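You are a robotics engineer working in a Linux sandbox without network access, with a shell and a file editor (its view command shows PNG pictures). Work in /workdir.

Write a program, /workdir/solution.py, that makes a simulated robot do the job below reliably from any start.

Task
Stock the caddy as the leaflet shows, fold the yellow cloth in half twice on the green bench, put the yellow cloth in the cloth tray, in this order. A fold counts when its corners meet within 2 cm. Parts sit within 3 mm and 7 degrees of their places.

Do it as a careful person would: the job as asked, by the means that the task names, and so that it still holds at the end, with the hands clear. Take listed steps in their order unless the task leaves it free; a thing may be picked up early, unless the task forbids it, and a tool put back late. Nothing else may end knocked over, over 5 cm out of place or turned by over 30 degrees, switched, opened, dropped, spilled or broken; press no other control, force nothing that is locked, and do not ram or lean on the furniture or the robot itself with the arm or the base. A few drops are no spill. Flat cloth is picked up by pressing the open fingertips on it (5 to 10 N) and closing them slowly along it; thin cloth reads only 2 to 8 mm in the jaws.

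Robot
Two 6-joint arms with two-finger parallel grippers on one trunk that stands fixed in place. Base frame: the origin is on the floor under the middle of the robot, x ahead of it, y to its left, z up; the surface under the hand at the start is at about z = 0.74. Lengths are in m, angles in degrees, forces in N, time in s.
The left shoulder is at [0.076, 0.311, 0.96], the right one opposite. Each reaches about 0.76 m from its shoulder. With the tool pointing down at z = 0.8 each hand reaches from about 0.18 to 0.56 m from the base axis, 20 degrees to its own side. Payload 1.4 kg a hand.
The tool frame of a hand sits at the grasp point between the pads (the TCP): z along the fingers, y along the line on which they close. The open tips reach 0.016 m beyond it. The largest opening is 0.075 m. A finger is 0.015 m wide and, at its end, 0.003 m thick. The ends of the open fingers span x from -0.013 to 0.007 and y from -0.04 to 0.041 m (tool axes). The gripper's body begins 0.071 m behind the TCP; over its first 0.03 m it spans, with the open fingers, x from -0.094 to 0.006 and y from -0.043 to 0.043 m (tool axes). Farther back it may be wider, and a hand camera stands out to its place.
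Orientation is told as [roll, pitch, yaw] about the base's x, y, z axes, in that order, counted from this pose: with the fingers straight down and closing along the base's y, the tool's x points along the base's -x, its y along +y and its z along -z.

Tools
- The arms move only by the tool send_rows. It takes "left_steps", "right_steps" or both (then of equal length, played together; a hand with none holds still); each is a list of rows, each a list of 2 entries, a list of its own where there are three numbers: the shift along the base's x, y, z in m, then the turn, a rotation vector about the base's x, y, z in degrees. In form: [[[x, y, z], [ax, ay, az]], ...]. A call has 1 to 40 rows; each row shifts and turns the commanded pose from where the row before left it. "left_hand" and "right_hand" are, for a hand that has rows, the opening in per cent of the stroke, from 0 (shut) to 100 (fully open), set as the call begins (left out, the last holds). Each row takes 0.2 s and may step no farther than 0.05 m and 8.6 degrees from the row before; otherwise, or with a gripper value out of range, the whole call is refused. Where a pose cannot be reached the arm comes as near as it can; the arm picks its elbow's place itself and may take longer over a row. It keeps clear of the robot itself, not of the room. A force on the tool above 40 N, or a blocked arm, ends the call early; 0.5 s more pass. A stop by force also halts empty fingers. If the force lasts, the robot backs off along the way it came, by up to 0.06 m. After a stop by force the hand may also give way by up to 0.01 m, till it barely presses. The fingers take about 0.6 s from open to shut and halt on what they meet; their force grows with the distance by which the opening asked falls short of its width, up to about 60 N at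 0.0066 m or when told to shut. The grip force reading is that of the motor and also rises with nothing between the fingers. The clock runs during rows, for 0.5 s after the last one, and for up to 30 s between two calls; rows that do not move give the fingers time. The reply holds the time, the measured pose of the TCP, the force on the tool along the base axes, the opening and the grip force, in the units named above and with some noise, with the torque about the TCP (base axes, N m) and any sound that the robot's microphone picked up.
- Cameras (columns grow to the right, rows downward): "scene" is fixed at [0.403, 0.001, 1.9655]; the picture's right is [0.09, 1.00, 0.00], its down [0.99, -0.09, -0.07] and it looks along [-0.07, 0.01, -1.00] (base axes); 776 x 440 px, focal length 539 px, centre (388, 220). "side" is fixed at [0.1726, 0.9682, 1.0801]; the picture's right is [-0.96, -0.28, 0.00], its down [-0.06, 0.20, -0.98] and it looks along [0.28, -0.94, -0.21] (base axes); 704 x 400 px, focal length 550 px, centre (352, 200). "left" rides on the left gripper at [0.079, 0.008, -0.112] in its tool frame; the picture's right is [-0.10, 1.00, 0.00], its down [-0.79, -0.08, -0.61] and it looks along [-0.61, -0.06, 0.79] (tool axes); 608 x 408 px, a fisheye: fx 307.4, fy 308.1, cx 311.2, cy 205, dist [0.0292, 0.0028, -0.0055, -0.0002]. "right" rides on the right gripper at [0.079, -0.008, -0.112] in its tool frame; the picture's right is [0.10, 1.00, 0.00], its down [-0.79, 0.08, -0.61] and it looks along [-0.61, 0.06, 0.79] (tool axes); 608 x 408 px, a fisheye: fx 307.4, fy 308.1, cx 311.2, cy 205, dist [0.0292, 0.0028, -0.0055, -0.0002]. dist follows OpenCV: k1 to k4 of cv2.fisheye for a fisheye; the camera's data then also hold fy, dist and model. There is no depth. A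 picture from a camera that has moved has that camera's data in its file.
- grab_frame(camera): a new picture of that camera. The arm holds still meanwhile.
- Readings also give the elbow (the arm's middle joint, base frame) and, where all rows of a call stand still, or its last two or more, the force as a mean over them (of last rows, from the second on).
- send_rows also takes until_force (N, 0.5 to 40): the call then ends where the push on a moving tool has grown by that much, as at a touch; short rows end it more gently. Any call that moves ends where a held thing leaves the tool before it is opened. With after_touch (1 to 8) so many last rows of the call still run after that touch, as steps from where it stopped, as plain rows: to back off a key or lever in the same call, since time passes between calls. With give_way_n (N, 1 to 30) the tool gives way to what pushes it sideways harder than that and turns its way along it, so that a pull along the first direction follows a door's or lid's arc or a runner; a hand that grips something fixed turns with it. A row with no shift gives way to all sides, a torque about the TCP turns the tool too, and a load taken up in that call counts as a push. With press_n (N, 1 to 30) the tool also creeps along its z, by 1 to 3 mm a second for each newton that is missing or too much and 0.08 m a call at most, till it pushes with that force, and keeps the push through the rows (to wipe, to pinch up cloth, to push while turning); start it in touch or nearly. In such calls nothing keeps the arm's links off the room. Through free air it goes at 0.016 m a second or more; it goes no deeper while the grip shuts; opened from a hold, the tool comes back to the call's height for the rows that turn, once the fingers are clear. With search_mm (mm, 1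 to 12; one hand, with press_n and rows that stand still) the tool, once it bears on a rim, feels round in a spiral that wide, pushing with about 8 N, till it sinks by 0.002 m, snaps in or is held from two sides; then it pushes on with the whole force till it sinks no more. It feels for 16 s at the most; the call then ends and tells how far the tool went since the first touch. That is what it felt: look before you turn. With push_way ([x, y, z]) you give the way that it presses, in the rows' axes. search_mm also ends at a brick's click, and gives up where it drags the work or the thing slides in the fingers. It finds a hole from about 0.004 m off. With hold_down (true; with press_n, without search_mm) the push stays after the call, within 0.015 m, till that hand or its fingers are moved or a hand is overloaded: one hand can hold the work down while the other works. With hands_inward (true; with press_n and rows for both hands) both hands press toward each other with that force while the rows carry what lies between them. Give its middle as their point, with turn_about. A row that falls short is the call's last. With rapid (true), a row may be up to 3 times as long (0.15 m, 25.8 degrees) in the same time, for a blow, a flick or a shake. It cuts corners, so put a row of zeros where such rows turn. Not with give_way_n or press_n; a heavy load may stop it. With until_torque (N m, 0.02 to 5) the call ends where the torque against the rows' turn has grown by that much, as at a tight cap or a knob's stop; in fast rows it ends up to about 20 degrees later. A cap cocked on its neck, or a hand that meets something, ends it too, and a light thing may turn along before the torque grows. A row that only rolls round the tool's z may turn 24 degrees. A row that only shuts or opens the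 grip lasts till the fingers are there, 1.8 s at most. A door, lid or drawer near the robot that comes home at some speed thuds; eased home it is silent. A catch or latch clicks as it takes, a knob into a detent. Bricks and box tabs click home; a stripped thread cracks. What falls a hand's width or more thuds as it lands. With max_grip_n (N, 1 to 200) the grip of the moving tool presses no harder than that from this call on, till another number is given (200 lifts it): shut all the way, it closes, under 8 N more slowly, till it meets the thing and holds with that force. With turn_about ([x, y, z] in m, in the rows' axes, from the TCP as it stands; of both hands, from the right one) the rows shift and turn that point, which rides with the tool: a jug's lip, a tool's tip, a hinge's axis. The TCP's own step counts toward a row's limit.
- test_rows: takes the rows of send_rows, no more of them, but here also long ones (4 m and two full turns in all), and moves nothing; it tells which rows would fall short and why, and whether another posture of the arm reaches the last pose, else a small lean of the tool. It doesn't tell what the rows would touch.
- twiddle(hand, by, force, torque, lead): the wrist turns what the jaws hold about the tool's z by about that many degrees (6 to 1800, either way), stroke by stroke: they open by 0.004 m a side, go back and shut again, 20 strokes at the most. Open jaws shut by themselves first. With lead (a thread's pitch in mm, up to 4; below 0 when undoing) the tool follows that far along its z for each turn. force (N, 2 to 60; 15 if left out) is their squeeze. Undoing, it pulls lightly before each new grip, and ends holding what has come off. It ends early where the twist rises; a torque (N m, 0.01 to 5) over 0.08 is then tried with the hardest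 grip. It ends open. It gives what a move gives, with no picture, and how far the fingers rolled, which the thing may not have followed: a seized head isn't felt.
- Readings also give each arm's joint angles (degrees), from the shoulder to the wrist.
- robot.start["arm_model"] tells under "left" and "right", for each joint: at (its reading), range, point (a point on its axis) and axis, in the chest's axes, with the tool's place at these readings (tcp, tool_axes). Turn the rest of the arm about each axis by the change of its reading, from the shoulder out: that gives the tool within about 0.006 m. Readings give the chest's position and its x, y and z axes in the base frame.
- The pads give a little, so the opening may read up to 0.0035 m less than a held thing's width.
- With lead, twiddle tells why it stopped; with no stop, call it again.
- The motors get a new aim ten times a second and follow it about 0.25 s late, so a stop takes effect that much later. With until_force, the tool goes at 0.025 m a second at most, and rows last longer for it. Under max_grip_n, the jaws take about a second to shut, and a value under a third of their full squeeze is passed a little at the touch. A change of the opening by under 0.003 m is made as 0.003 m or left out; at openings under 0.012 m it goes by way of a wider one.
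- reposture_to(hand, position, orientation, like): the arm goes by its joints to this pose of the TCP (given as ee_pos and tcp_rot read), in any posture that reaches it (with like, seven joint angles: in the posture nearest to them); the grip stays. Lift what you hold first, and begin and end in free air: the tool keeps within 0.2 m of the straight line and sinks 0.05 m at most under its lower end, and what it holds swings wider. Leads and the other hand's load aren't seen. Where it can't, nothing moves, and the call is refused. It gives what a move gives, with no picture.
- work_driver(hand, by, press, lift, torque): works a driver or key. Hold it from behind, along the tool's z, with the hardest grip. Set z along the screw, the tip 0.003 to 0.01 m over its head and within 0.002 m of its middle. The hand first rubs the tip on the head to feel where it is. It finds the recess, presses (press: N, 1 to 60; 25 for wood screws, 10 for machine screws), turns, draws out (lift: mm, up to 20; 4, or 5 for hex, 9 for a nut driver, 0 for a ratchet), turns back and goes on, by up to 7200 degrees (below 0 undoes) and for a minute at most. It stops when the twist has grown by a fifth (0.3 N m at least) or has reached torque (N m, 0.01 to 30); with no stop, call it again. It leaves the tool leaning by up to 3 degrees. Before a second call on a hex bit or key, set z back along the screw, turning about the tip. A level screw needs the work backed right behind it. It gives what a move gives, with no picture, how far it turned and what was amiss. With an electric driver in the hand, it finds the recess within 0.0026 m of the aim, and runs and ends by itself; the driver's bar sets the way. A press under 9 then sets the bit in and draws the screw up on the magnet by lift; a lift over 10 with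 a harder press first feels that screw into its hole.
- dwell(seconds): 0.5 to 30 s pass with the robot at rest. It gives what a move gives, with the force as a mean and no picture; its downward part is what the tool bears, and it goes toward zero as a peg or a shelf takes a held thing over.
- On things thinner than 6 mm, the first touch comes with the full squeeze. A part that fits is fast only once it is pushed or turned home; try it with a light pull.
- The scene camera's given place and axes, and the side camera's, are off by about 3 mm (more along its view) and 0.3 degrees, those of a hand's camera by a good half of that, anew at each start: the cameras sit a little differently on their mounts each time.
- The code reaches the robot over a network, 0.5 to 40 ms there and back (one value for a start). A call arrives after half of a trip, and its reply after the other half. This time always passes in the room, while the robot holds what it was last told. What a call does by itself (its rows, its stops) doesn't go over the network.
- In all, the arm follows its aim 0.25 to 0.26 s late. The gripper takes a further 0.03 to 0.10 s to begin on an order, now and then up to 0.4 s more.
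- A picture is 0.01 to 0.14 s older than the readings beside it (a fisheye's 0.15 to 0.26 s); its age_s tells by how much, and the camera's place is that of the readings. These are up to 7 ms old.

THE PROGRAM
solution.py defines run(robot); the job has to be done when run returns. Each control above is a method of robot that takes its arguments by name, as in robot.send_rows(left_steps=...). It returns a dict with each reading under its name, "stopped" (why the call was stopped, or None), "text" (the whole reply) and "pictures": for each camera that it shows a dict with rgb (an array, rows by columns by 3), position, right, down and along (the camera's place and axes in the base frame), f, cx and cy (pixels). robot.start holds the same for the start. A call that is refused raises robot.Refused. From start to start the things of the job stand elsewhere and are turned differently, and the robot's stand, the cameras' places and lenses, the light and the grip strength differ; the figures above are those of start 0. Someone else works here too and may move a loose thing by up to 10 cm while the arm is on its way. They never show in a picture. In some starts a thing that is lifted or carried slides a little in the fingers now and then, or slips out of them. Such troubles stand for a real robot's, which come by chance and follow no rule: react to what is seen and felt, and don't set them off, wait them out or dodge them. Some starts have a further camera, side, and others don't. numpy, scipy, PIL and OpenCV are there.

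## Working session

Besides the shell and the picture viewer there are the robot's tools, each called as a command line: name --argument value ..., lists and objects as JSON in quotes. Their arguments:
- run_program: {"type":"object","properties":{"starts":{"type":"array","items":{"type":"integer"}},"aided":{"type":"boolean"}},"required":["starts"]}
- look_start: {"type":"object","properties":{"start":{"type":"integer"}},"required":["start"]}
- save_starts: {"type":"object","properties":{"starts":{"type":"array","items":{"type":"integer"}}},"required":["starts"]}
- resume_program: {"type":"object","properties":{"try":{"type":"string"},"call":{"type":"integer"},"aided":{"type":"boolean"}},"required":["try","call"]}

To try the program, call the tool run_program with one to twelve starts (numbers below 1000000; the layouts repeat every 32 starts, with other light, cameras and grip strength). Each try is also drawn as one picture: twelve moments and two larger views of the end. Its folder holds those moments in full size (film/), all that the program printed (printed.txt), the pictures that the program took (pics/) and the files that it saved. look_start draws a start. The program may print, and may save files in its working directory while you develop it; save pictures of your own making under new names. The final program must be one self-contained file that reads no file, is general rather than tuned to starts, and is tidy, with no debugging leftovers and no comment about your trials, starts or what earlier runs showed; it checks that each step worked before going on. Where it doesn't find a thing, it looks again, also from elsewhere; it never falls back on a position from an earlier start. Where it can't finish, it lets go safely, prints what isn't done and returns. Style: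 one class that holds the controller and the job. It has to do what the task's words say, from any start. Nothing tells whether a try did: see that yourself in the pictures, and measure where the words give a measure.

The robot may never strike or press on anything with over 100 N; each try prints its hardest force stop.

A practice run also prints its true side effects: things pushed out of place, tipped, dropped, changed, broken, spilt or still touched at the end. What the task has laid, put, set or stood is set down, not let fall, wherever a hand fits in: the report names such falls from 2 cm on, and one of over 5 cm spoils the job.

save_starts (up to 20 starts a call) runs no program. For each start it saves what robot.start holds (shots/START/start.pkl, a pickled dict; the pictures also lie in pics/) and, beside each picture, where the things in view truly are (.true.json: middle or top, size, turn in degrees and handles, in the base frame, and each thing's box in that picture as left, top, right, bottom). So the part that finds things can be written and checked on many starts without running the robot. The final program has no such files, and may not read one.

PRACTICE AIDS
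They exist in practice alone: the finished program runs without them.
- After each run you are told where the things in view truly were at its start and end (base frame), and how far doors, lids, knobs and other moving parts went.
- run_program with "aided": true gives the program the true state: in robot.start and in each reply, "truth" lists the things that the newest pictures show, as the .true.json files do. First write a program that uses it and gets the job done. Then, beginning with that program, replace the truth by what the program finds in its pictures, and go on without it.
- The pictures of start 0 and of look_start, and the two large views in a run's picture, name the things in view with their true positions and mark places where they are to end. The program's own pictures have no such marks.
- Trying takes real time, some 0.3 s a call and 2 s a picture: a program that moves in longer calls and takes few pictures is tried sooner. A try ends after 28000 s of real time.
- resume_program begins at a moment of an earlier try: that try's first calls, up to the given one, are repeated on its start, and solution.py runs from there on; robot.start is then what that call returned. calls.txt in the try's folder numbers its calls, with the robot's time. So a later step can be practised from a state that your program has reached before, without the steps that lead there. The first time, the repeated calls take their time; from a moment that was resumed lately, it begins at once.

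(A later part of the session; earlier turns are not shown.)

```bash
cd /workdir; wc -l src/*.py; cat src/build.sh; cat src/c_core.py
```

```text
   413 src/a_geometry.py
   315 src/b_vision.py
   396 src/c_core.py
   364 src/d_caddy.py
   469 src/e_cloth.py
    33 src/f_main.py
  1990 total
#!/bin/bash
cd /workdir/src; cat a_*.py b_*.py c_*.py d_*.py e_*.py f_*.py > ../dev/main.py
if [ $# = 0 ]; then grep -vE '^\s*self\.(say|cl)\(' ../dev/main.py | sed 's/ and not self.redo()//' > ../solution.py
else cat ../dev/main.py $(for f in "$@"; do echo ../dev/$f; done) > ../solution.py; fi


# ---------------------------------------------------------------- the job

# The usual sizes and standard deviations of an arm's errors: joint offsets, play, sag for each m of lever,
# what wanders with the posture, and the twist of the camera on its mount.
ARM_ERRORS = np.array([[0, -1.55, 1.3, 0, 0, 0], [0.2, 0.1, 0.1, 0.1, 0.15, 0.2], [0, 3, -3.3, 5.5, 3, 0], [0] * 6, [0] * 6]) * DEG
ARM_DOUBT = np.array([[0.4 * DEG] * 6, [0.15 * DEG] * 5 + [0.4 * DEG], [0.01 * DEG] + [1.2 * DEG] * 2 + [3 * DEG] * 3,
                      [0.2 * DEG] * 6, [1.5 * MM] * 3 + [0.2 * DEG] * 3])
# The large offsets come in sets that turn the hand but hardly move its fingertips.
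HAND_TURNS = np.array([[0, 2.0, -2.2, 2.8, 0, 0], [-0.7, 0, 0, 0, 1.7, 0], [-0.3, 0, 0, 0, 0, 2.5]]) * DEG
SCENE_DOUBT = np.array([3 * MM, 3 * MM, 6 * MM] + [0.3 * DEG] * 3)
HAND_WEIGHT_AT = np.array([-0.035, 0.0, -0.1])
SHEET = 0.296
TIP = np.array([0.006, 0.0, FINGER_TIP])
SIDE = {"left": 1, "right": -1}
WORK_PLACE = np.array([0.42, -0.04])
# By the number of folds made: how high the cloth's corners stand in mm, and where in its frame the hands press to slide it.
CORNER_HEIGHTS = ((2, 2, 2, 2), (10, 10, 4, 4), (14, 14, 9, 9))
PRESS_SPOTS = (((-0.08, 0.11, 0), (-0.08, -0.11, 0)), ((-0.105, 0.03, 0), (0.105, -0.025, 0)))
P = dict(flap=0, ridge=(0.045, 0.021, 0.014, 5, 0.002), inward=0.005, lean=0.6, pace=0.004, entry=((4.5, 18, 1), (4.5, 6, 1), (4, -2, 1), (-3, -4.5, 1), (-4, -7, 0.85), (-3.5, -10, 0.4), (-1.5, -13, 0)),
         swing=1.0, still=0.1, size=0.06, bar=0.08, pad=0.001, w=(0.046, 0.075), f=(10, 12), g=(5, 5, 15), firm=(200, 200), pull=(3.5, 3.5), stretch=(0.008, 0.006), tent=((0.016, 0.016), (0.024, 0.028)), lift=((0.005, 0.005), (0.007, 0.007)), redo=0, least=(0.0008, 0.0008),
         low=0.008, hang=0.16, sweep=(0.08, 0.08, 0.06), roll=(45, 45), spot=-0.10, spread=(0.03, 0.03),
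         inset=((0.014, 0.014), (0.015, 0.024)), tilts=(((15, 22, 30, 38),) * 2, ((35,), (35,))), slide=(6, 6, 6), rel=0.025,
         scoop=8, over=0.006, deep=0.034, roll3=(30, 15), rub=4, arm=0.105, past=0.016, high=0.05, span=0.06, tow=0.012)
SOCKET_PLAY = 1.35 * MM
STILL = [[0.0] * 3] * 2
# Grasps as (the fingers' tilt against the item's axis in degrees, how far the TCP stays off that axis in mm).
UPRIGHT_GRASPS = [(tilt, 0) for tilt in (10, 0, 16, 22, 28, 32, 36, 40, 44, 48, 54)]
LYING_GRASPS = [(tilt, back) for back in (2, 6, 10, 14) for tilt in (58, 64, -50, -56, 90, -90)]


class Job:
    """Moves the arms, keeps track of the things, and does the steps of the job.

    A step that goes wrong raises RuntimeError; the loop round it looks again and tries anew.
    """

    def __init__(self, robot):
        self.robot = robot
        sizes = {"scene": 6, **dict.fromkeys(HANDS, ARM_DOUBT.size), **dict.fromkeys(KINDS, 6), "cloth": 12}
        ends = np.cumsum(list(sizes.values()))
        self.slot = {name: slice(end - size, end) for (name, size), end in zip(sizes.items(), ends)}
        self.errors = np.zeros(ends[-1])
        self.doubt = np.diag(np.r_[SCENE_DOUBT, ARM_DOUBT.ravel(), ARM_DOUBT.ravel(), np.zeros(6 * len(KINDS) + 12)] ** 2)
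        pictures = robot.start["pictures"]
        self.scene_pose = camera_pose(pictures["scene"])
        self.tone = dict.fromkeys(("scene", *HANDS), np.array([-0.2, -0.18, 4.6], np.float32))
        self.arms, self.things, self.leaflet, self.view, self.overview = {}, {}, None, None, None
        self.setbacks, self.bad_grasps = dict.fromkeys(ITEMS, 0), []
        self.cloth, self.cloth_yaw, self.folds, self.ground = None, 0.0, 0, TABLE
        for hand in HANDS:
            tool = read_tool(robot.start, hand)
            q = inverse(hand, tool)
            self.arms[hand] = Bag(q=q, aim=tool, way=np.zeros(6), slack=np.zeros(6), opening=STROKE,
                                  mount=inv(tool) @ camera_pose(pictures[hand]))
            self.errors[self.slot[hand]] = ARM_ERRORS.ravel()
            self.doubt[self.slot[hand], self.slot[hand]][:6, :6] += HAND_TURNS.T @ HAND_TURNS
            self.note_joints(hand, q)

    # ---- where things are

    def link_error(self, hand, errors, slack, lever):
        offset, play, sag, wander, _ = errors[self.slot[hand]].reshape(5, 6)
        return offset - play * slack + sag * lever + wander

    def joints(self, hand, errors=None):
        """The true joint angles of an arm."""
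        arm = self.arms[hand]
        return arm.q + self.link_error(hand, self.errors if errors is None else errors, arm.slack, arm.lever)

    def frame(self, name, errors=None):
        """The true pose of a hand's tool or of a thing; None is the base."""
        errors = self.errors if errors is None else errors
        if name is None:
            return np.eye(4)
        if name in HANDS:
            return forward(name, self.joints(name, errors))
        thing = self.things[name]
        return self.frame(thing.parent, errors) @ thing.local @ nudge(errors[self.slot[name]])

    def eye(self, camera, errors=None):
        errors = self.errors if errors is None else errors
        mounted = self.scene_pose if camera == "scene" else self.frame(camera, errors) @ self.arms[camera].mount
        return mounted @ nudge(errors[self.slot[camera]][-6:])

    def sensitivity(self, function, *names):
        """How the pose that function makes of the errors twists with each one that bears on the names."""
        columns, names = set(), list(names)
        for name in filter(None, names):
            columns.update(range(len(self.errors))[self.slot[name]])
            names += [self.things[name].parent] if name in self.things else []
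        now, matrix = function(self.errors), np.zeros((6, len(self.errors)))
        for column in columns:
            step = inv(now) @ function(self.errors + 1e-6 * (np.arange(len(self.errors)) == column))
            matrix[:, column] = step[[0, 1, 2, 2, 0, 1], [3, 3, 3, 1, 2, 0]] / 1e-6
        return matrix

    def enter(self, name, parent, frame, doubt):
        """Starts afresh on a thing that is at about this pose."""
        slot = self.slot[name]
        self.things[name] = Bag(parent=parent, local=inv(self.frame(parent)) @ frame, squash=np.eye(4))
        self.errors[slot] = self.doubt[slot] = self.doubt[:, slot] = 0
        self.doubt[slot, slot] = doubt

    def loosen(self, name, doubt):
        self.doubt[self.slot[name], self.slot[name]] += doubt

    def bodies(self, *but):
        return [(KINDS[name], self.frame(name)) for name in self.things if name not in but]

    def children(self, parent):
        return [name for name, thing in self.things.items() if thing.parent == parent]

    # ---- looking

    def fit(self, name, frame, extra):
        """Fits a thing to the newest picture, starting from a pose that is in further doubt by extra."""
        def relative(errors):
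            return inv(self.eye(view.camera, errors)) @ self.frame(name, errors)

        kind, view, thing = KINDS[name], self.view, self.things[name]
        thing.local, self.errors[self.slot[name]] = thing.local @ nudge(self.errors[self.slot[name]]), 0
        view.pose = self.eye(view.camera)
        sight = apply(inv(frame), view.pose[:3, 3]) - kind.middle
        if norm(project(view, apply(frame, kind.middle)) - view.centre) > 420 or view.camera in HANDS and norm(sight) > 0.42:
            return None
        matrix = self.sensitivity(relative, view.camera, name)
        blur = 0.3 * norm(sight) / view.focal[0]
        flaw = np.diag([blur ** 2] * 3 + [(blur / kind.reach) ** 2] * 3)
        flaw[:3, :3] += np.outer(sight, sight) * (2 * blur / kind.reach + P["size"] * (thing.parent == "left")) ** 2
        prior = matrix @ self.doubt @ matrix.T + extra + flaw
        fit = register(view, kind, frame @ thing.squash, prior, self.bodies(name))
        return fit and Bag(**vars(fit), start=frame, extra=extra, matrix=matrix, prior=prior, flaw=flaw, relative=relative)

    def accept(self, name, fit):
        """Learns from a fit if it convinces."""
        thing = self.things[name]
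        if not convincing(fit, 0.2 if thing.parent == "left" else 0.33) or fit.surprise > 6:
            self.view.missed |= {name} if fit and fit.share > 0.3 else set()
            return
        thing.local = inv(self.frame(thing.parent)) @ fit.start
        self.loosen(name, fit.extra)
        gain, found = self.doubt @ fit.matrix.T @ inv(fit.prior), fit.relative(self.errors) @ nudge(fit.twist)
        self.errors += gain @ fit.twist
        self.errors += gain @ (difference(fit.relative(self.errors), found) - fit.flaw @ inv(fit.prior) @ fit.twist)
        self.doubt -= gain @ (fit.prior - fit.covariance) @ gain.T
        self.doubt = (self.doubt + self.doubt.T) / 2
        self.view.seen[name], self.view.pose = fit, self.eye(self.view.camera)

    def learn(self, miss, noise, *names):
        """Learns that a length, which miss makes of the errors, is about zero. False if that cannot be."""
        slope = self.sensitivity(lambda errors: pose((miss(errors), 0, 0)), *names)[0]
        spread = slope @ self.doubt @ slope + noise ** 2
        if miss(self.errors) ** 2 > 16 * spread:
            return False
        gain = self.doubt @ slope / spread
        self.errors -= gain * miss(self.errors)
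        self.doubt -= np.outer(gain, gain) * spread
        return True

    def take_picture(self, camera):
        """Takes a picture. One from a hand is older than its readings, so it is taken anew while the arm still sways."""
        for _ in range(4):
            picture = self.robot.grab_frame(camera=camera)["pictures"][camera]
            if camera not in HANDS:
                break
            before, tool = forward(camera, self.arms[camera].q), camera_pose(picture) @ inv(self.arms[camera].mount)
            self.note_joints(camera, inverse(camera, tool))
            if norm((tool - before)[:3, 3]) < 1.5 * MM:
                break
            self.note_reply(self.robot.dwell(seconds=0.5))
        view = self.view = view_of(picture, self.tone[camera])
        self.tone[camera], view.pose, view.camera, view.seen, view.missed = view.tone, self.eye(camera), camera, {}, set()
        hulls = [self.leaflet] if camera == "scene" and self.leaflet is not None else []
        for hand, arm in self.arms.items():
            if hand == camera:
                view.shade = 0.8
                own = hand_hulls(arm.gap)
                hulls += [apply(self.frame(hand), hull) for hull in own[:1] + own[len(HAND_BOXES):]]
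            else:
                hulls += arm_hulls(hand, self.joints(hand), arm.gap)
        mask_out(view, hulls)

    def look(self, camera):
        """Takes a picture and measures the known things in it. Gives the names of those seen."""
        self.take_picture(camera)
        for name in KINDS:
            if name in self.children(camera):
                self.measure_held(name)
            elif name in self.things and self.things[name].parent != "left":
                self.measure(name)
        return set(self.view.seen)

    def measure(self, name):
        frame = self.frame(name)
        self.accept(name, self.fit(name, frame, resting_doubt(frame, 0.25 * MM, 0.1 * DEG, tipping=0)))

    def held(self, name):
        """The left tool's pose in the frame of an item."""
        return inv(self.frame(name)) @ self.frame("left")

    def sliding_doubt(self, name, slide, swing):
        """The covariance of the twist of a held item that may have slid down the pads and swung between them."""
        grasp, up = self.held(name), self.frame(name)[2, :3]
        hinges = grasp[:3, 1] * swing, np.cross(grasp[:3, 1], UP) * swing * 0.1 * ITEMS[name].round
        twists = np.array([np.r_[slide * way, 0, 0, 0] for way in (up, 0.15 * np.cross(up, grasp[:3, 1]), 0.05 * grasp[:3, 1])]
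                          + [np.r_[np.cross(grasp[:3, 3], hinge), hinge] for hinge in hinges])
        return twists.T @ twists

    def measure_held(self, name):
        """Measures the item in the left hand. It counts as slid or, after a touch, as swung only if that fits clearly better."""
        def merit(fit):
            return (fit.edges + fit.quality) / 2 if fit and fit.surprise < 6 else 0

        frame, tool, thing = self.frame(name), self.frame("left"), self.things[name]
        best = self.fit(name, frame, self.sliding_doubt(name, P["still"] * MM, P["still"] * DEG))
        bar = max(merit(best) + P["bar"], 0.75 * thing.quality)
        if merit(best) < (thing.quality - 0.03 if thing.quality else 0.58):
            guesses = [(drop, 0, self.sliding_doubt(name, 4 * MM, 1.5 * DEG)) for drop in (0, 9, 18, 28, 40)]
            guesses += [(0, swing, self.sliding_doubt(name, MM, 6 * DEG)) for swing in (8, -8, 16, -16, 26, -26) if thing.touched]
            for drop, swing, doubt in guesses:
                fit = self.fit(name, shifted(tool @ pose(rotation=rot_y(swing * DEG)) @ inv(tool) @ frame, -drop * MM * UP), doubt)
                if convincing(fit, 0.2) and merit(fit) - 0.002 * (drop + abs(swing)) > bar:
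                    self.say("SLID", drop, swing, fit.twist * (1000, 1000, 1000, 57, 57, 57), "%.2f %.2f %.2f" % (thing.quality, merit(best), merit(fit)))
                    best, bar = fit, merit(fit) - 0.002 * (drop + abs(swing))
        self.accept(name, best)
        if name in self.view.seen:
            thing.quality = max(thing.quality, merit(best))

    def find(self, name, within=None, lying=False, better_than=0.0):
        """Searches the newest picture for a thing on the bench: everywhere, or within a distance of its last place."""
        step = (8 if name in ("caddy", "tray") else 5) * MM
        if within is not None:
            places = apply(self.frame(name), KINDS[name].middle)[:2] + lattice(*[np.arange(-within, within, step)] * 2)
        else:
            places = lattice(np.arange(0.18, 0.82, step), np.arange(-0.78 if name == "tray" else -0.2, 0.75, step))
        if self.leaflet is not None:
            foot = (self.leaflet[1] - self.leaflet[0])[:2]
            along, behind = ((places - self.leaflet[:2, :2].mean(0)) @ rot_z(bearing(foot))[:2, :2]).T
            places = places[(behind < -0.01) | (abs(along) > norm(foot) / 2 + 0.02)]
        fit = detect(self.view, KINDS[name], places, self.bodies(name, *self.children(name)), lying)
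        if fit is None or fit.quality < better_than:
            return False
        yaw = 0 if KINDS[name].round and not lying else 5 * DEG
        self.enter(name, None, fit.pose, resting_doubt(fit.pose, 10 * MM, yaw))
        self.measure(name)
        return True

    # ---- moving

    def note_joints(self, hand, q, turned_at=None):
        """Takes in a new reading of the motors; turned_at is where each one last set out in its present way."""
        arm, wander = self.arms[hand], self.slot[hand].start + 18 + np.arange(6)
        play = np.maximum(self.errors[self.slot[hand]][6:12], 0.1 * DEG)
        since, slack = turned_at or (arm.q, arm.slack)
        kept = np.exp(-norm(q - arm.q) / (30 * DEG))
        self.errors[wander] *= kept
        self.doubt[wander] *= kept
        self.doubt[:, wander] *= kept
        self.doubt[wander, wander] += (1 - kept ** 2) * ARM_DOUBT[3] ** 2 + (0.05 * DEG) ** 2
        arm.q, arm.slack = q, np.clip(slack + (q - since) / play, -1, 1)
        arm.lever = -levers(hand, q, HAND_WEIGHT_AT)[:, 2]
        arm.gap = getattr(arm, "gap", STROKE)

    def note_reply(self, reply, turned_at=None):
        for hand, arm in self.arms.items():
            self.note_joints(hand, inverse(hand, read_tool(reply, hand)), (turned_at or {}).get(hand))
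            arm.gap, arm.force = reply[hand + "_finger_gap"], np.array(reply[hand + "_ft_force"])

    def take_aim(self, hand):
        """Makes the commanded pose, which is unknown at first and after a stop, the present one."""
        arm = self.arms[hand]
        arm.aim = forward(hand, arm.q)
        angles = Rotation.from_matrix(arm.aim[:3, :3] @ FINGERS_DOWN).as_euler("xyz", degrees=True)
        try:
            self.note_reply(self.robot.reposture_to(hand=hand, position=arm.aim[:3, 3].tolist(), orientation=angles.tolist()))
        except self.robot.Refused:
            pass

    def send(self, rows, turned_at=None, fumbling=False, **options):
        """Plays rows, given for each hand. A call that ends early is a setback, unless fumbling fingers just lose touch."""
        for first in range(0, len(next(iter(rows.values()))), 40):
            reply = self.robot.send_rows(**{hand + "_steps": steps[first:first + 40] for hand, steps in rows.items()},
                                         **options)
            short = np.array(re.findall(r"short by ([\d.]+) m and ([\d.]+) degrees", reply["text"]), float)
            if reply["stopped"] or "out of reach" in reply["text"]:
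                self.note_reply(reply)
                for hand in rows:
                    self.take_aim(hand)
                if fumbling and "left the tool" in (reply["stopped"] or ""):
                    return
                if reply["stopped"] or not short.size or (short > (0.008, 6)).any():
                    raise RuntimeError(reply["stopped"] or "a pose is out of reach")
                return
        self.note_reply(reply, turned_at)

    def follow(self, paths, pace=0.04, push=None, pushing=False, settle=1, **options):
        """Moves the hands together through equally many true joint angles, by at most pace in a row, and eases them to rest.

        The commands lead the joints by their friction and play. push gives the force that each
        hand's fingertips are to bear on something at the end or, with pushing, all along.
        """
        aims, turned_at = {}, {}
        for hand, path in paths.items():
            arm, before = self.arms[hand], self.joints(hand)
            since, slack, aims[hand] = arm.q.copy(), arm.slack.copy(), [arm.aim]
            for q in path:
                way = np.clip(arm.way + (q - before) / (0.08 * DEG), -1, 1)
                motors = q - self.link_error(hand, self.errors, way, -levers(hand, q, HAND_WEIGHT_AT)[:, 2])
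                turning = (way * arm.way < 0) & (q is not path[0])
                since[turning], slack[turning] = (before - q + motors)[turning], arm.way[turning]
                arm.way, before = way, q
                lead = JOINT_LAG * way
                if push is not None and (pushing or q is path[-1]):
                    lead = lead + levers(hand, q, TIP) @ push[hand] / JOINT_STIFFNESS
                aims[hand].append(forward(hand, motors + lead))
            arm.aim, turned_at[hand] = aims[hand][-1], (since, slack)
        sweeps = np.max([abs(np.diff([inverse(hand, aim) for aim in aims[hand]], axis=0))[:, :4].max(1) for hand in paths], 0)
        rows = {hand: [] for hand in paths}
        for k, sweep in enumerate(sweeps):
            steps = {hand: row_between(aims[hand][k], aims[hand][k + 1]) for hand in paths}
            joint_pace = min(5 * DEG + sweeps[k + 1:].sum() / 3, 10 * DEG)
            count = int(max(max(norm(shift) / pace, norm(spin) / 8, sweep / joint_pace) for shift, spin in steps.values())) + 1
            for hand, step in steps.items():
                rows[hand] += [(step / count).tolist()] * count
        self.send({hand: steps + [STILL] * settle for hand, steps in rows.items()}, turned_at, **options)

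    def move(self, goals, **options):
        """Moves the hands straight to true poses."""
        count = int(max(norm(goal[:3, 3] - self.frame(hand)[:3, 3]) for hand, goal in goals.items()) / 0.03) + 1
        self.follow({hand: straight(hand, self.frame(hand), goal, count) for hand, goal in goals.items()}, **options)

    def grip(self, openings, force=200, rows=2, **options):
        for hand, opening in openings.items():
            self.arms[hand].opening = min(opening, STROKE)
        self.send({hand: [STILL] * rows for hand in openings}, max_grip_n=force, **options,
                  **{hand + "_hand": 100 * self.arms[hand].opening / STROKE for hand in openings})

    def obstacles(self, *but):
        """Points on everything that stands on the bench."""
        points = [apply(self.frame(name), KINDS[name].points) for name, thing in self.things.items()
                  if name not in but and thing.parent not in HANDS]
        if self.leaflet is not None:
            points += [midpoints(low, high, 0.02) for low, high in
                       zip(np.linspace(*self.leaflet[:2], 22), np.linspace(*self.leaflet[2:], 22))]
        return np.concatenate(points + [np.zeros((1, 3))])

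    def room(self, hand, tool, obstacles):
        """The clearance of a hand, and of what it carries, at a pose."""
        near = obstacles[norm(obstacles - tool[:3, 3], axis=1) < 0.22]
        gaps = [hand_distance(apply(inv(tool), near), self.arms[hand].gap).min(initial=1),
                apply(tool, hand_corners(self.arms[hand].gap))[:, 2].min() - TABLE]
        for name in self.children(hand):
            carried = tool @ inv(self.frame(hand)) @ self.frame(name)
            gaps += [distance(KINDS[name].shape, apply(inv(carried), near)).min(initial=1),
                     apply(carried, KINDS[name].points)[:, 2].min() - TABLE]
        return min(gaps)

    def way_to(self, hand, goal):
        """Joint angles up from here, across as low as is clear of the things, and down to the goal."""
        start, obstacles, best = self.frame(hand), self.obstacles(), None
        for height in np.arange(min(start[2, 3], goal[2, 3]), 1.06, 0.02):
            ends = [shifted(end, max(height - end[2, 3], 0) * UP) for end in (start, goal)]
            first, last = (inverse(hand, end) for end in ends)
            across = np.linspace(first, last, int(abs(last - first).max() / (5 * DEG)) + 2)
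            tools = [forward(hand, q) for q in across]
            spare = min(min(self.room(hand, tool, obstacles) - 0.022, body_margin(hand, tool) + 0.005) for tool in tools)
            if best is None or spare > best[0]:
                rise = straight(hand, start, ends[0]) if height > start[2, 3] else []
                descent = straight(hand, ends[1], goal) if height > goal[2, 3] else []
                best = spare, rise + list(across[1:]) + descent
            if spare > 0:
                break
        return best[1]

    def travel(self, goals):
        """Takes the hands to true poses over everything that stands in between."""
        paths = {hand: self.way_to(hand, goal) for hand, goal in goals.items()}
        count = max(len(path) for path in paths.values())
        self.follow({hand: path + [path[-1].copy() for _ in range(count - len(path))] for hand, path in paths.items()})

    def park(self, *hands):
        """Draws the hands back beside the shoulders: out of the scene camera's way, yet clear of the wall on the right."""
        headings = {"left": 80 * DEG, "right": -52 * DEG}
        self.travel({hand: pose(SHOULDER[hand] + 0.23 * heading_vector(headings[hand]) + 0.02 * UP,
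                                leaning(headings[hand], 10 * DEG)) for hand in hands})

    def peer(self, hand, place, side=0.0):
        """Looks at a place on the bench from above, with the fingers just beyond it and out of the way."""
        toward = place - SHOULDER[hand]
        tilt, short = (np.interp(norm(toward[:2]), (0.42, 0.62), span) for span in ((10 * DEG, 30 * DEG), (0.03, 0.12)))
        heading = bearing(toward) + side
        position = SHOULDER[hand] + np.clip(norm(toward[:2]) - short, 0.25, 0.55) * heading_vector(heading) - 0.04 * UP
        self.travel({hand: pose(position, leaning(heading, tilt))})
        return self.look(hand)
```

```bash
cd /workdir; cat src/e_cloth.py | head -420
```

```text
    # ---- seeing the cloth
    # Its corners are numbered anticlockwise, and edge k runs from corner k to the next. Edge 0 is the newest fold;
    # of the flat cloth, the edge on the right. The cloth's frame lies in its middle, with its x along edge 0.

    def corners(self, errors=None):
        return self.cloth + (self.errors if errors is None else errors)[self.slot["cloth"]].reshape(4, 3)

    def place_cloth(self, corners, doubt):
        """Starts afresh on corners that are about here."""
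        slot, self.cloth = self.slot["cloth"], corners
        self.errors[slot] = self.doubt[slot] = self.doubt[:, slot] = 0
        self.doubt[slot, slot] = np.diag([doubt ** 2, doubt ** 2, 0] * 4)

    @staticmethod
    def edge_frame(corners, edge, corner):
        """A frame at one of an edge's corners, with its x pointing off the cloth."""
        return pose(corners[corner], rot_z(bearing(corners[(edge + 1) % 4] - corners[edge]) - np.pi / 2))

    def cloth_frame(self, corners):
        """The cloth's frame, whose y is the line of the next fold, and half of its spans."""
        right, left = corners[:2].mean(0), corners[2:].mean(0)
        across = unit((left - right) * (1, 1, 0) if self.folds != 1 else np.cross(UP, corners[2] - corners[3]))
        half = np.array([norm(corners[2] - corners[3]), (left - right) @ across]) / 2
        return pose(np.r_[(left - half[1] * across)[:2], TABLE], rot_z(bearing(across) - np.pi / 2)), half

    def cloth_outline(self):
        """The points of the cloth's outline that are in clear view in the newest picture, and their normals."""
        mask_out(self.view, [apply(frame, lattice(*np.c_[-kind.half, kind.half], (0, kind.height))) for kind, frame in self.bodies("tray")])
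        patch = cloth_patch(self.view)
        return np.zeros((2, 0, 3)) if patch is None else (patch.rim[patch.free], patch.normals[patch.free])

    def sight_cloth(self):
        """Learns from the cloth's outline near its corners in the newest picture. Gives the (corner, edge) pairs seen."""
        def offsets(errors, rays):
            eye = self.eye(camera, errors)
            rays = rays @ eye[:3, :3].T
            points = eye[:3, 3] + rays * (level - eye[2, 3]) / rays[..., 2:]
            return apply(inv(self.edge_frame(self.corners(errors), edge, corner)), points)

        camera, seen, (points, normals) = self.view.camera, set(), self.cloth_outline()
        rays = apply(inv(self.view.pose), points)
        for span, corner, way in itertools.product(((0.045, 0.09), (0.006, 0.045)), range(4), (1, -1)):
            edge = (corner - (way < 0)) % 4
            frame, thickness = self.edge_frame(self.corners(), edge, corner), self.cloth[corner, 2] - self.ground
            beyond, _, above = apply(inv(frame), self.view.pose[:3, 3])
            level = self.ground + (thickness if beyond < 0 else 0.5 * MM)
            out, along, _ = offsets(self.errors, rays).T
            piece = np.flatnonzero((normals @ frame[:3, 0] > 0.85) & (way * along > span[0]) & (way * along < span[1]) & (abs(out) < 0.07))
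            if len(piece) < 6:
                continue
            piece = piece[abs(out[piece] - np.sort(out[piece])[len(piece) // 2]) < 4 * MM]
            ray = rays[piece].mean(0)
            noise = 0.3 * thickness * (1 + abs(beyond) / above) + 0.04 * abs(along[piece].mean()) + 0.5 * norm(ray) / self.view.focal[0]
            if len(piece) >= 6 and self.learn(lambda errors: offsets(errors, ray)[0], noise, camera, "cloth"):
                seen.add((corner, edge))
        self.say("SIGHT", camera, len(seen), *(self.corners()[:, :2] * 1000))
        return seen

    def survey_cloth(self):
        for _ in range(3):
            self.look_from_above()
            patch = cloth_patch(self.view)
            if patch is not None:
                options = [np.roll(corners_of(patch), k, 0) for k in range(4)]
                corners = min(options, key=lambda option: abs(wrap(bearing(option[1] - option[0]) - self.cloth_yaw)))
                self.place_cloth(corners + np.outer(self.ground - TABLE + MM * np.array(CORNER_HEIGHTS[self.folds]), UP), 0.02)
                self.sight_cloth()
                return self.corners()
        raise RuntimeError("the cloth is nowhere to be seen")

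    # ---- planning the cloth's moves

    def bench_cost(self):
        """A function that tells how badly the cloth would lie on a rectangle, given by its frame and half its spans."""
        floor, things = room_map(self.overview, "bench", "yellow"), cKDTree(self.obstacles()[:, :2])

        def cost(frame, half):
            points = apply(frame, lattice(*np.linspace(-half, half, 11).T, [0]))
            room = min(floor(points).min() + 0.015, things.query(points[:, :2])[0].min())
            return (max(0.02 - room, 0) / 0.008) ** 2

        return cost

    @staticmethod
    def between(start, end, share):
        return pose(start[:3, 3] + share * (end - start)[:3, 3], blend(start, end, share)[:3, :3])

    @staticmethod
    def fingertips(place, heading, tilt, roll=0.0):
        """The tool's pose with the tips of its leaning fingers at a place."""
        return pose(place, leaning(heading, tilt) @ rot_z(-roll)) @ pose(-TIP)

    @staticmethod
    def course_strain(hand, tools, obstacles, opening=0.04):
        """The mean strain of poses near the bench. To press there, an arm must be neither stretched nor close to the body."""
        strain = 0
        for tool in tools:
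            spare = body_margin(hand, tool) - 0.012, inverse(hand, tool)[2] - JOINT_LOW[2]
            if min(spare) <= 0 or strain == np.inf:
                return np.inf
            strain += strain_of(hand, shifted(tool, 8 * MM * UP), opening, obstacles) + (0.01 / spare[0]) ** 2 + (14 * DEG / spare[1]) ** 2
        return strain / len(tools)

    def fold_grasp(self, hand, tilt, half_width):
        """A tool's pose in the fold's frame: at one end of the fold, leaning in along it, and closing across it."""
        return self.fingertips((0, SIDE[hand] * (half_width - P["inset"][self.folds][hand == "right"]), 0), -SIDE[hand] * np.pi / 2, tilt)

    @staticmethod
    def laying(end, sweep, roll):
        """A fold's poses from hanging to lying at end, with the cloth trailing along its x.

        The hanging edge is first swept along the bench, which draws all layers taut.
        """
        heights = np.r_[P["hang"], 0.147, 0.135, np.linspace(0.122, P["low"], 7)]
        trails = np.interp(heights, (P["low"], 0.122, 0.147), (0, 0.11, 0.11 + sweep))
        return [end @ pose((trail, 0, height), rot_y(-roll * (1 - 2 * height))) for trail, height in zip(trails, heights)]

    def plan_fold(self, fold, half, cost, obstacles):
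        """The easiest way to pinch the cloth along the fold and lay it down near by."""
        ends, best = [], Bag(strain=np.inf)
        for back, aside in itertools.product(np.arange(0, 0.19, 0.02), np.arange(-0.04, 0.05, 0.02)):
            end = fold @ pose((-back, aside, 0))
            lying = end @ pose((SHEET / 4, 0, 0))
            ends.append((cost(lying, np.array([SHEET / 4 + 0.01, half[1]])) + (norm(lying[:2, 3] - WORK_PLACE) / 0.08) ** 2, end))
        pinching = {hand: {tilt * DEG: k / 4 + self.course_strain(hand, [fold @ self.fold_grasp(hand, tilt * DEG, half[1])], obstacles)
                           for k, tilt in enumerate(P["tilts"][self.folds][hand == "right"])} for hand in HANDS}
        least = sum(min(strains.values()) for strains in pinching.values())
        for strain, end in sorted(ends, key=lambda option: option[0])[:16]:
            if strain + least >= best.strain:
                break
            tilts, laying = {}, self.laying(end, P["sweep"][self.folds], P["roll"][self.folds] * DEG)
            for hand in HANDS:
                strains = {tilt: first + self.course_strain(hand, [frame @ self.fold_grasp(hand, tilt, half[1]) for frame in laying[::9]], obstacles, 0.02)
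                           for tilt, first in pinching[hand].items() if first < np.inf}
                tilts[hand] = min(strains, key=strains.get)
                strain += strains[tilts[hand]]
            if strain < best.strain:
                best = Bag(strain=strain, tilts=tilts, end=end, laying=laying)
        best.strain += cost(fold, half)
        return best

    def plan_slide(self, start, half, cost, obstacles):
        """The best way to slide the cloth, under two pressing hands, to where it is easy to fold."""
        ends, best = [], Bag(strain=np.inf)
        for x, y, yaw in itertools.product(np.arange(-0.06, 0.07, 0.02), np.arange(-0.1, 0.11, 0.02), (-20, -10, 0, 10, 20)):
            end = pose((*(WORK_PLACE + (x, y)), TABLE), rot_z(yaw * DEG))
            effort = norm(difference(start, end) / (0.2, 0.2, 1, 1, 1, 1.5)) ** 2 + 0.2 * cost(self.between(start, end, 0.6), half)
            ends.append((effort + cost(end, half) + (np.hypot(x, y) / 0.08) ** 2 + (yaw / 20) ** 2, effort, end))
        spots = np.array(PRESS_SPOTS[1] if self.folds else ((P["spot"], 0.11, 0), (P["spot"], -0.11, 0)))
        spots = spots * (-1 if self.folds and start[1, 0] > 0.3 else 1, 1, 1)
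        for _, strain, end in sorted(ends, key=lambda option: option[0])[:20]:
            strain += self.plan_fold(end, half, cost, obstacles).strain
            if strain >= best.strain:
                continue
            shares, options = np.linspace(0, 1, 9), {hand: [] for hand in HANDS}
            for hand, spot in zip(HANDS, spots):
                places = [apply(self.between(start, end, share), spot * (1 + P["spread"][self.folds] * share)) for share in shares]
                headings = np.array([bearing(place - SHOULDER[hand]) for place in places])
                rolls = difference(start, end)[5] * shares - headings
                for tilt, offset in itertools.product((10, 20, 30, 38), (0, -35, 35)):
                    tools = [self.fingertips(place, heading, tilt * DEG, roll - rolls[[0, -1]].mean() + offset * DEG)
                             for place, heading, roll in zip(places, headings, rolls)]
                    options[hand].append((self.course_strain(hand, tools[::4], obstacles, 0), tools))
                options[hand] = sorted(options[hand], key=lambda option: option[0])[:4]
            for (first, left), (second, right) in itertools.product(*options.values()):
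                total = strain + 0.3 * (first + second)
                if total < best.strain:
                    total += (0.03 / max(min(map(hands_apart, left[::2], right[::2])) - 0.015, 1e-4)) ** 2
                if total < best.strain:
                    best = Bag(strain=total, tools={"left": left, "right": right}, opening=0, end=end)
        return best

    # ---- handling the cloth

    def rise(self, hands, height=0.06):
        self.move({hand: shifted(self.frame(hand), height * UP) for hand in hands}, pace=0.02)

    def carry(self, tools, **options):
        """Moves the hands together through lists of poses."""
        self.follow({hand: [inverse(hand, tool) for tool in tools[hand]] for hand in tools}, **options)

    def close_in(self, goals):
        """Brings the hands down near to their goals, a function of the cloth's place, which they refine by looking."""
        def above(height):
            return {hand: shifted(tool, height * UP) for hand, tool in goals().items()}

        self.travel(above(0.1))
        for height in (0.05, 0.015):
            for hand in goals():
                self.look(hand)
                self.sight_cloth()
            self.move(above(height), pace=0.02)
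        for hand in goals():
            self.look(hand)
            self.sight_cloth()

    def press(self, goals, push):
        """Lowers the fingertips onto the cloth, and only then bears down on it."""
        self.carry({hand: [shifted(tool, 4 * MM * UP), tool, tool] for hand, tool in goals.items()}, pace=0.008, push=push, settle=2)

    def slide_cloth(self, slide):
        push = dict.fromkeys(slide.tools, -P["slide"][self.folds] * UP)
        self.grip(dict.fromkeys(slide.tools, slide.opening))
        self.travel({hand: shifted(tools[0], 0.04 * UP) for hand, tools in slide.tools.items()})
        self.press({hand: tools[0] for hand, tools in slide.tools.items()}, push)
        self.carry({hand: tools[1:] for hand, tools in slide.tools.items()}, pace=0.012, push=push, pushing=True)
        self.rise(slide.tools)

    def pinch(self, goals, width):
        """Presses on the cloth, draws it up between the fingers, eases off and grips it. False if a grip is too thin."""
        stage, apart = self.folds, dict.fromkeys(HANDS, P["w"][self.folds])
        self.grip(apart)
        self.close_in(goals)
        tools, down = goals(), dict.fromkeys(HANDS, -P["f"][stage] * UP)
        self.press(tools, down)
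        frame, half = self.cloth_frame(self.corners())
        tools = {hand: shifted(tools[hand], SIDE[hand] * max(width - half[1], 0) * frame[:3, 1]) for hand in HANDS}
        self.move(tools, push={hand: down[hand] + SIDE[hand] * P["pull"][stage] * frame[:3, 1] for hand in HANDS}, pace=0.006)
        self.cl("touch")
        for hand in HANDS:
            self.learn(lambda errors: apply(self.frame(hand, errors), TIP)[2] - TABLE - (1.1 + 1.5 * stage) * MM, MM, hand)
        self.grip(dict(zip(HANDS, P["tent"][stage])), force=P["g"][stage], rows=12, fumbling=True)
        self.cl("tent")
        self.move({hand: shifted(self.frame(hand), (TABLE + lift - apply(self.frame(hand), TIP)[2]) * UP)
                   for hand, lift in zip(HANDS, P["lift"][stage])}, settle=2, fumbling=True)
        self.say("RELIEF", *["%.1f" % (apply(self.frame(hand), TIP)[2] * 1000 - 740) for hand in HANDS])
        self.cl("eased")
        if stage:
            self.grip({"left": 0.06, "right": 0}, force=P["g"][stage], rows=5, fumbling=True)
            self.grip({"right": 0}, fumbling=True)
            self.move({"left": shifted(tools["left"], P["ridge"][1] * UP - P["inward"] * frame[:3, 1]),
                       "right": shifted(tools["right"], P["ridge"][0] * UP)}, pace=0.012, fumbling=True)
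            self.cl("arch", "left")
        self.grip(dict.fromkeys(HANDS[:1] if stage else HANDS, 0), force=P["g"][stage], rows=5, fumbling=True)
        self.cl("soft")
        self.grip(dict.fromkeys(HANDS, 0), force=P["firm"][stage], fumbling=True)
        self.say("PINCH", *["%s soft 0 firm %.1f %s" % (hand, self.arms[hand].gap * 1000, self.arms[hand].force) for hand in HANDS])
        self.cl("pinched", *HANDS)
        return self.arms["left"].gap > P["least"][stage] and self.arms["right"].gap > P["least"][0] and not self.redo()

    def unpinch(self):
        """Undoes a pinch: the fingers press again and smooth the cloth out as they open."""
        self.grip(dict(zip(HANDS, P["tent"][self.folds])), rows=3)
        self.move({hand: shifted(self.frame(hand), (TABLE - apply(self.frame(hand), TIP)[2]) * UP) for hand in HANDS},
                  push=dict.fromkeys(HANDS, -P["f"][self.folds] / 2 * UP), settle=2)
        self.grip(dict.fromkeys(HANDS, P["w"][self.folds] + 4 * MM), rows=4)
        self.rise(HANDS, 0.05)
        self.cl("undone", *HANDS)

    def make_room(self):
        """Slides the cloth to where both hands can fold it, and gives the plan for that."""
        for attempt in range(4):
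            (frame, half), cost, obstacles = self.cloth_frame(self.survey_cloth()), self.bench_cost(), self.obstacles()
            self.cl("survey")
            plan = self.plan_fold(frame, half, cost, obstacles)
            self.say("HERE %.1f" % plan.strain, frame[:2, 3] * 1000, round(bearing(frame[:, 0]) / DEG), half * 2000)
            if plan.strain < (6 if self.folds else 14) + 2 * attempt or attempt == 3:
                break
            slide = self.plan_slide(frame, half, cost, obstacles)
            if slide.strain >= plan.strain - 2:
                break
            self.say("SLIDE %.1f" % slide.strain, slide.end[:2, 3] * 1000, round(bearing(slide.end[:, 0]) / DEG))
            self.slide_cloth(slide)
            self.cloth_yaw = bearing(slide.end[:, 0])
        if plan.strain == np.inf:
            raise RuntimeError("there is no room to fold the cloth")
        self.say("PLAN %.1f" % plan.strain, plan.end[:2, 3] * 1000, [round(t / DEG) for t in plan.tilts.values()])
        return plan

    def fold(self):
        """Pinches the cloth at both ends of its midline, lifts it till both halves hang, and lays it down sideways."""
        def goals():
            frame, half = self.cloth_frame(self.corners())
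            return {hand: frame @ self.fold_grasp(hand, tilt, half[1]) for hand, tilt in plan.tilts.items()}

        def hold(hand, frame, stretch):
            if hand == "right" or not self.folds:
                return frame @ self.fold_grasp(hand, plan.tilts[hand], width + stretch)
            lower = frame @ pose(-P["ridge"][2] * UP)
            lower[2, 3] = max(lower[2, 3], TABLE + P["low"])
            return lower @ self.fold_grasp(hand, plan.tilts[hand] - P["ridge"][3] * DEG, width + stretch - P["inward"] + P["ridge"][4])

        def take(frames, stretch, **options):
            self.carry({hand: [hold(hand, frame, stretch) for frame in frames] for hand in HANDS}, **options)

        plan, stretch = self.make_room(), P["stretch"][self.folds]
        for last in (False, False, True):
            if self.pinch(goals, 0 if self.folds else SHEET / 2) or last:
                break
            self.unpinch()
            self.place_cloth(self.corners(), 6 * MM)
        fold, half = self.cloth_frame(self.corners())
        width, path = half[1] if self.folds else SHEET / 2, plan.laying
        top = shifted(fold, P["hang"] * UP)
        first = shifted(fold, (0.015 + self.folds * P["ridge"][0]) * UP)
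        take([first], stretch, pace=0.008)
        take([blend(first, top, share) for share in np.linspace(0.25, 1, 4)], stretch, pace=0.025)
        take([blend(top, path[0], share) for share in np.linspace(0.125, 1, 8)], stretch, pace=0.025, settle=3)
        self.cl("lifted", *HANDS)
        take(path, stretch, pace=0.015)
        take(path[-1:], 0, pace=0.01)
        self.cl("laid", *HANDS)
        self.grip(dict.fromkeys(HANDS, P["rel"]), rows=3)
        self.move({hand: self.frame(hand) @ pose(-0.04 * UP) for hand in HANDS}, pace=0.015)
        self.rise(HANDS, 0.05)
        self.folds, self.cloth_yaw = self.folds + 1, bearing(plan.end[:, 0]) - np.pi / 2

    def spans(self):
        """Surveys the cloth and gives its two spans, the longer one first."""
        return np.sort(2 * self.cloth_frame(self.survey_cloth())[1])[::-1]

    def fold_cloth(self):
        self.survey_cloth()
        places = [self.corners().mean(0)] + [self.frame(name)[:3, 3] for name in self.things if name == "tray"]
        for place, side in itertools.product(places[::-1], (-0.25, 0.25)):
            self.peer("right", place, side)
            self.sight_cloth()
        for _ in range(5):
            self.attempt(self.fold)
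            spans = self.spans()
            self.say("SPANS", spans * 1000)
            self.folds = int((spans < 0.75 * SHEET).sum())
            if self.folds == 2:
                break
        if spans[0] > SHEET / 2 + 0.03:
            raise RuntimeError("its corners do not meet")

    # ---- towing the cloth into the tray

    def tow_hold(self):
        """A frame at the corner where both folds meet, with its x along the cloth's diagonal."""
        corners = self.corners() * (1, 1, 0) + TABLE * UP
        return pose(corners[1], rot_z(bearing(unit(corners[0] - corners[1]) + unit(corners[2] - corners[1]))))

    @staticmethod
    def run_up(askew):
        """How far from the tray's middle the cloth's must be, this far off its diagonal, to leave room for a finger."""
        return P["arm"] + 0.032 + TRAY.half[0] / np.cos(np.pi / 4 - abs(askew))

    @staticmethod
    def scooping(opening, depth):
        """The place of the fingertips in a fold's frame, with one of them this far in on top of the cloth."""
        return pose((depth, 0, P["over"]), rot_y(-P["scoop"] * DEG)) @ pose((-opening / 2, 0, 0))

    def plan_towing(self, middle, obstacles):
        """The easiest way to take the fold at the back of the frame middle, and to tow the cloth straight into the tray."""
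        tray, best = self.frame("tray"), Bag(strain=np.inf)
        hold, way = middle @ pose((-P["arm"], 0, 0)), (tray - middle)[:3, 3] * (1, 1, 0)
        skew, askew = wrap(bearing(-way) - bearing(middle[:, 0])), wrap(bearing(way) - bearing(tray[:, 0]) + np.pi / 4, np.pi / 2)
        if norm(way) < self.run_up(askew) - 0.012 or abs(skew) > 12 * DEG:
            return best
        start, end = apply(hold, (P["deep"], 0, 0)), middle[:3, 3] + way + (P["arm"] - P["deep"] + P["past"]) * unit(way)
        length = norm(end - start)
        gone = np.r_[0.005, 0.015, np.linspace(0.03, length - 0.03, 8), length - 0.012, length]
        heights = np.interp(gone, (0, 0.03, length - 0.03, length - 0.012, length), (0.01, P["high"], P["high"], 0.03, 0.014))
        for heading, tilt in itertools.product((np.pi / 2, -np.pi / 2), (0, 12, 24, 36)):
            grasp = pose(-9 * MM * np.cos(tilt * DEG) * heading_vector(heading)) @ self.fingertips((0, 0, 0), heading, tilt * DEG)
            first = self.course_strain("right", [hold @ self.scooping(0.04, P["deep"]) @ grasp], obstacles)
            for k, roll in enumerate(P["roll3"]):
                strain = first + (tilt / 35) ** 2 + k
                if strain < best.strain:
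                    tools = [pose(start + far * unit(end - start) + height * UP, hold[:3, :3] @ rot_z(skew * min(far / 0.06, 1))
                                  @ rot_y(-np.interp(far, (0, 0.03), (P["scoop"], roll)) * DEG)) @ grasp for far, height in zip(gone, heights)]
                    strain += self.course_strain("right", tools[::-3], obstacles, 0.02)
                if strain < best.strain:
                    best = Bag(strain=strain, grasp=grasp, tools=tools, yaw=bearing(-way),
                               info=(round(skew / DEG), round(askew / DEG), round(norm(way) * 1000), round(heading), tilt, roll))
        best.strain += (skew / (4 * DEG)) ** 2 + (askew / (16 * DEG)) ** 2
        return best

    def plan_launch(self, start, cost, obstacles):
        """The best way to slide the folded cloth, under the open right hand, to where it can be towed from."""
        tray, half, best = self.frame("tray"), np.full(2, SHEET / 4), Bag(strain=np.inf)
        for quarter, askew in itertools.product(range(4), (0, -10, 10, -20, 20, -28, 28)):
            end = pose(np.r_[tray[:2, 3], TABLE], rot_z(bearing(tray[:, 0]) + (90 * quarter + askew + 45) * DEG))
            end = end @ pose((self.run_up(askew * DEG), 0, 0))
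            frames = [self.between(start, end, share) for share in np.linspace(0, 1, 9)]
            strain = norm(difference(start, end) / (0.2, 0.2, 1, 1, 1, 1.5)) ** 2 + (askew / 16) ** 2
            costs = [cost(frame @ pose(rotation=rot_z(np.pi / 4)), half) for frame in frames[2::2]]
            strain += max(costs[:-1]) / 2 + costs[-1]
            if strain < best.strain:
                strain += self.plan_towing(end, obstacles).strain - (askew / 16) ** 2
            for heading, tilt in itertools.product(range(0, 360, 30), (5, 16, 27, 38)):
                if strain < best.strain:
                    tools = [frame @ self.fingertips(6 * MM * UP, heading * DEG, tilt * DEG) for frame in frames]
                    total = strain + 0.3 * self.course_strain("right", tools[::-2], obstacles, P["span"]) + (tilt / 40) ** 2
                    if total < best.strain:
                        best = Bag(strain=total, tools={"right": tools}, opening=P["span"], end=end, info=(quarter, askew, heading, tilt))
        return best

    def line_up(self):
        """Slides the folded cloth to where it can be towed into the tray, and gives the plan for that."""
        for attempt in range(4):
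            self.survey_cloth()
            self.cl("LAUNCH" if attempt else "FOLD2")
            middle, obstacles = self.tow_hold() @ pose((P["arm"], 0, 0)), self.obstacles()
            plan = self.plan_towing(middle, obstacles)
            self.say("HERE %.1f" % plan.strain, middle[:2, 3] * 1000, round(bearing(middle[:, 0]) / DEG))
            if plan.strain < 6 + 2 * attempt or attempt == 3:
                break
            slide = self.plan_launch(middle, self.bench_cost(), obstacles)
            if slide.strain >= plan.strain - 1:
                break
            self.say("SLIDE %.1f" % slide.strain, slide.end[:2, 3] * 1000, round(bearing(slide.end[:, 0]) / DEG), slide.info)
            self.slide_cloth(slide)
            self.cloth_yaw += bearing(slide.end[:, 0]) - bearing(middle[:, 0])
        if plan.strain == np.inf:
            raise RuntimeError("there is no way to the tray")
        self.say("PLAN3 %.1f" % plan.strain, plan.info)
        return plan

    def scoop(self, grasp):
        """Grips the first fold: one finger stays on top of the cloth while the other slides in against the fold."""
        for depth in P["deep"] + np.array([0, 0.007, 0.014]):
            openings = np.linspace(depth + 0.016, 0.012, 5)
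            self.grip({"right": openings[0]})
            self.close_in(lambda: {"right": self.tow_hold() @ self.scooping(openings[0], depth) @ grasp})
            tools = [self.tow_hold() @ self.scooping(opening, depth) @ grasp for opening in openings]
            self.press({"right": tools[0]}, {"right": -P["rub"] * UP})
```

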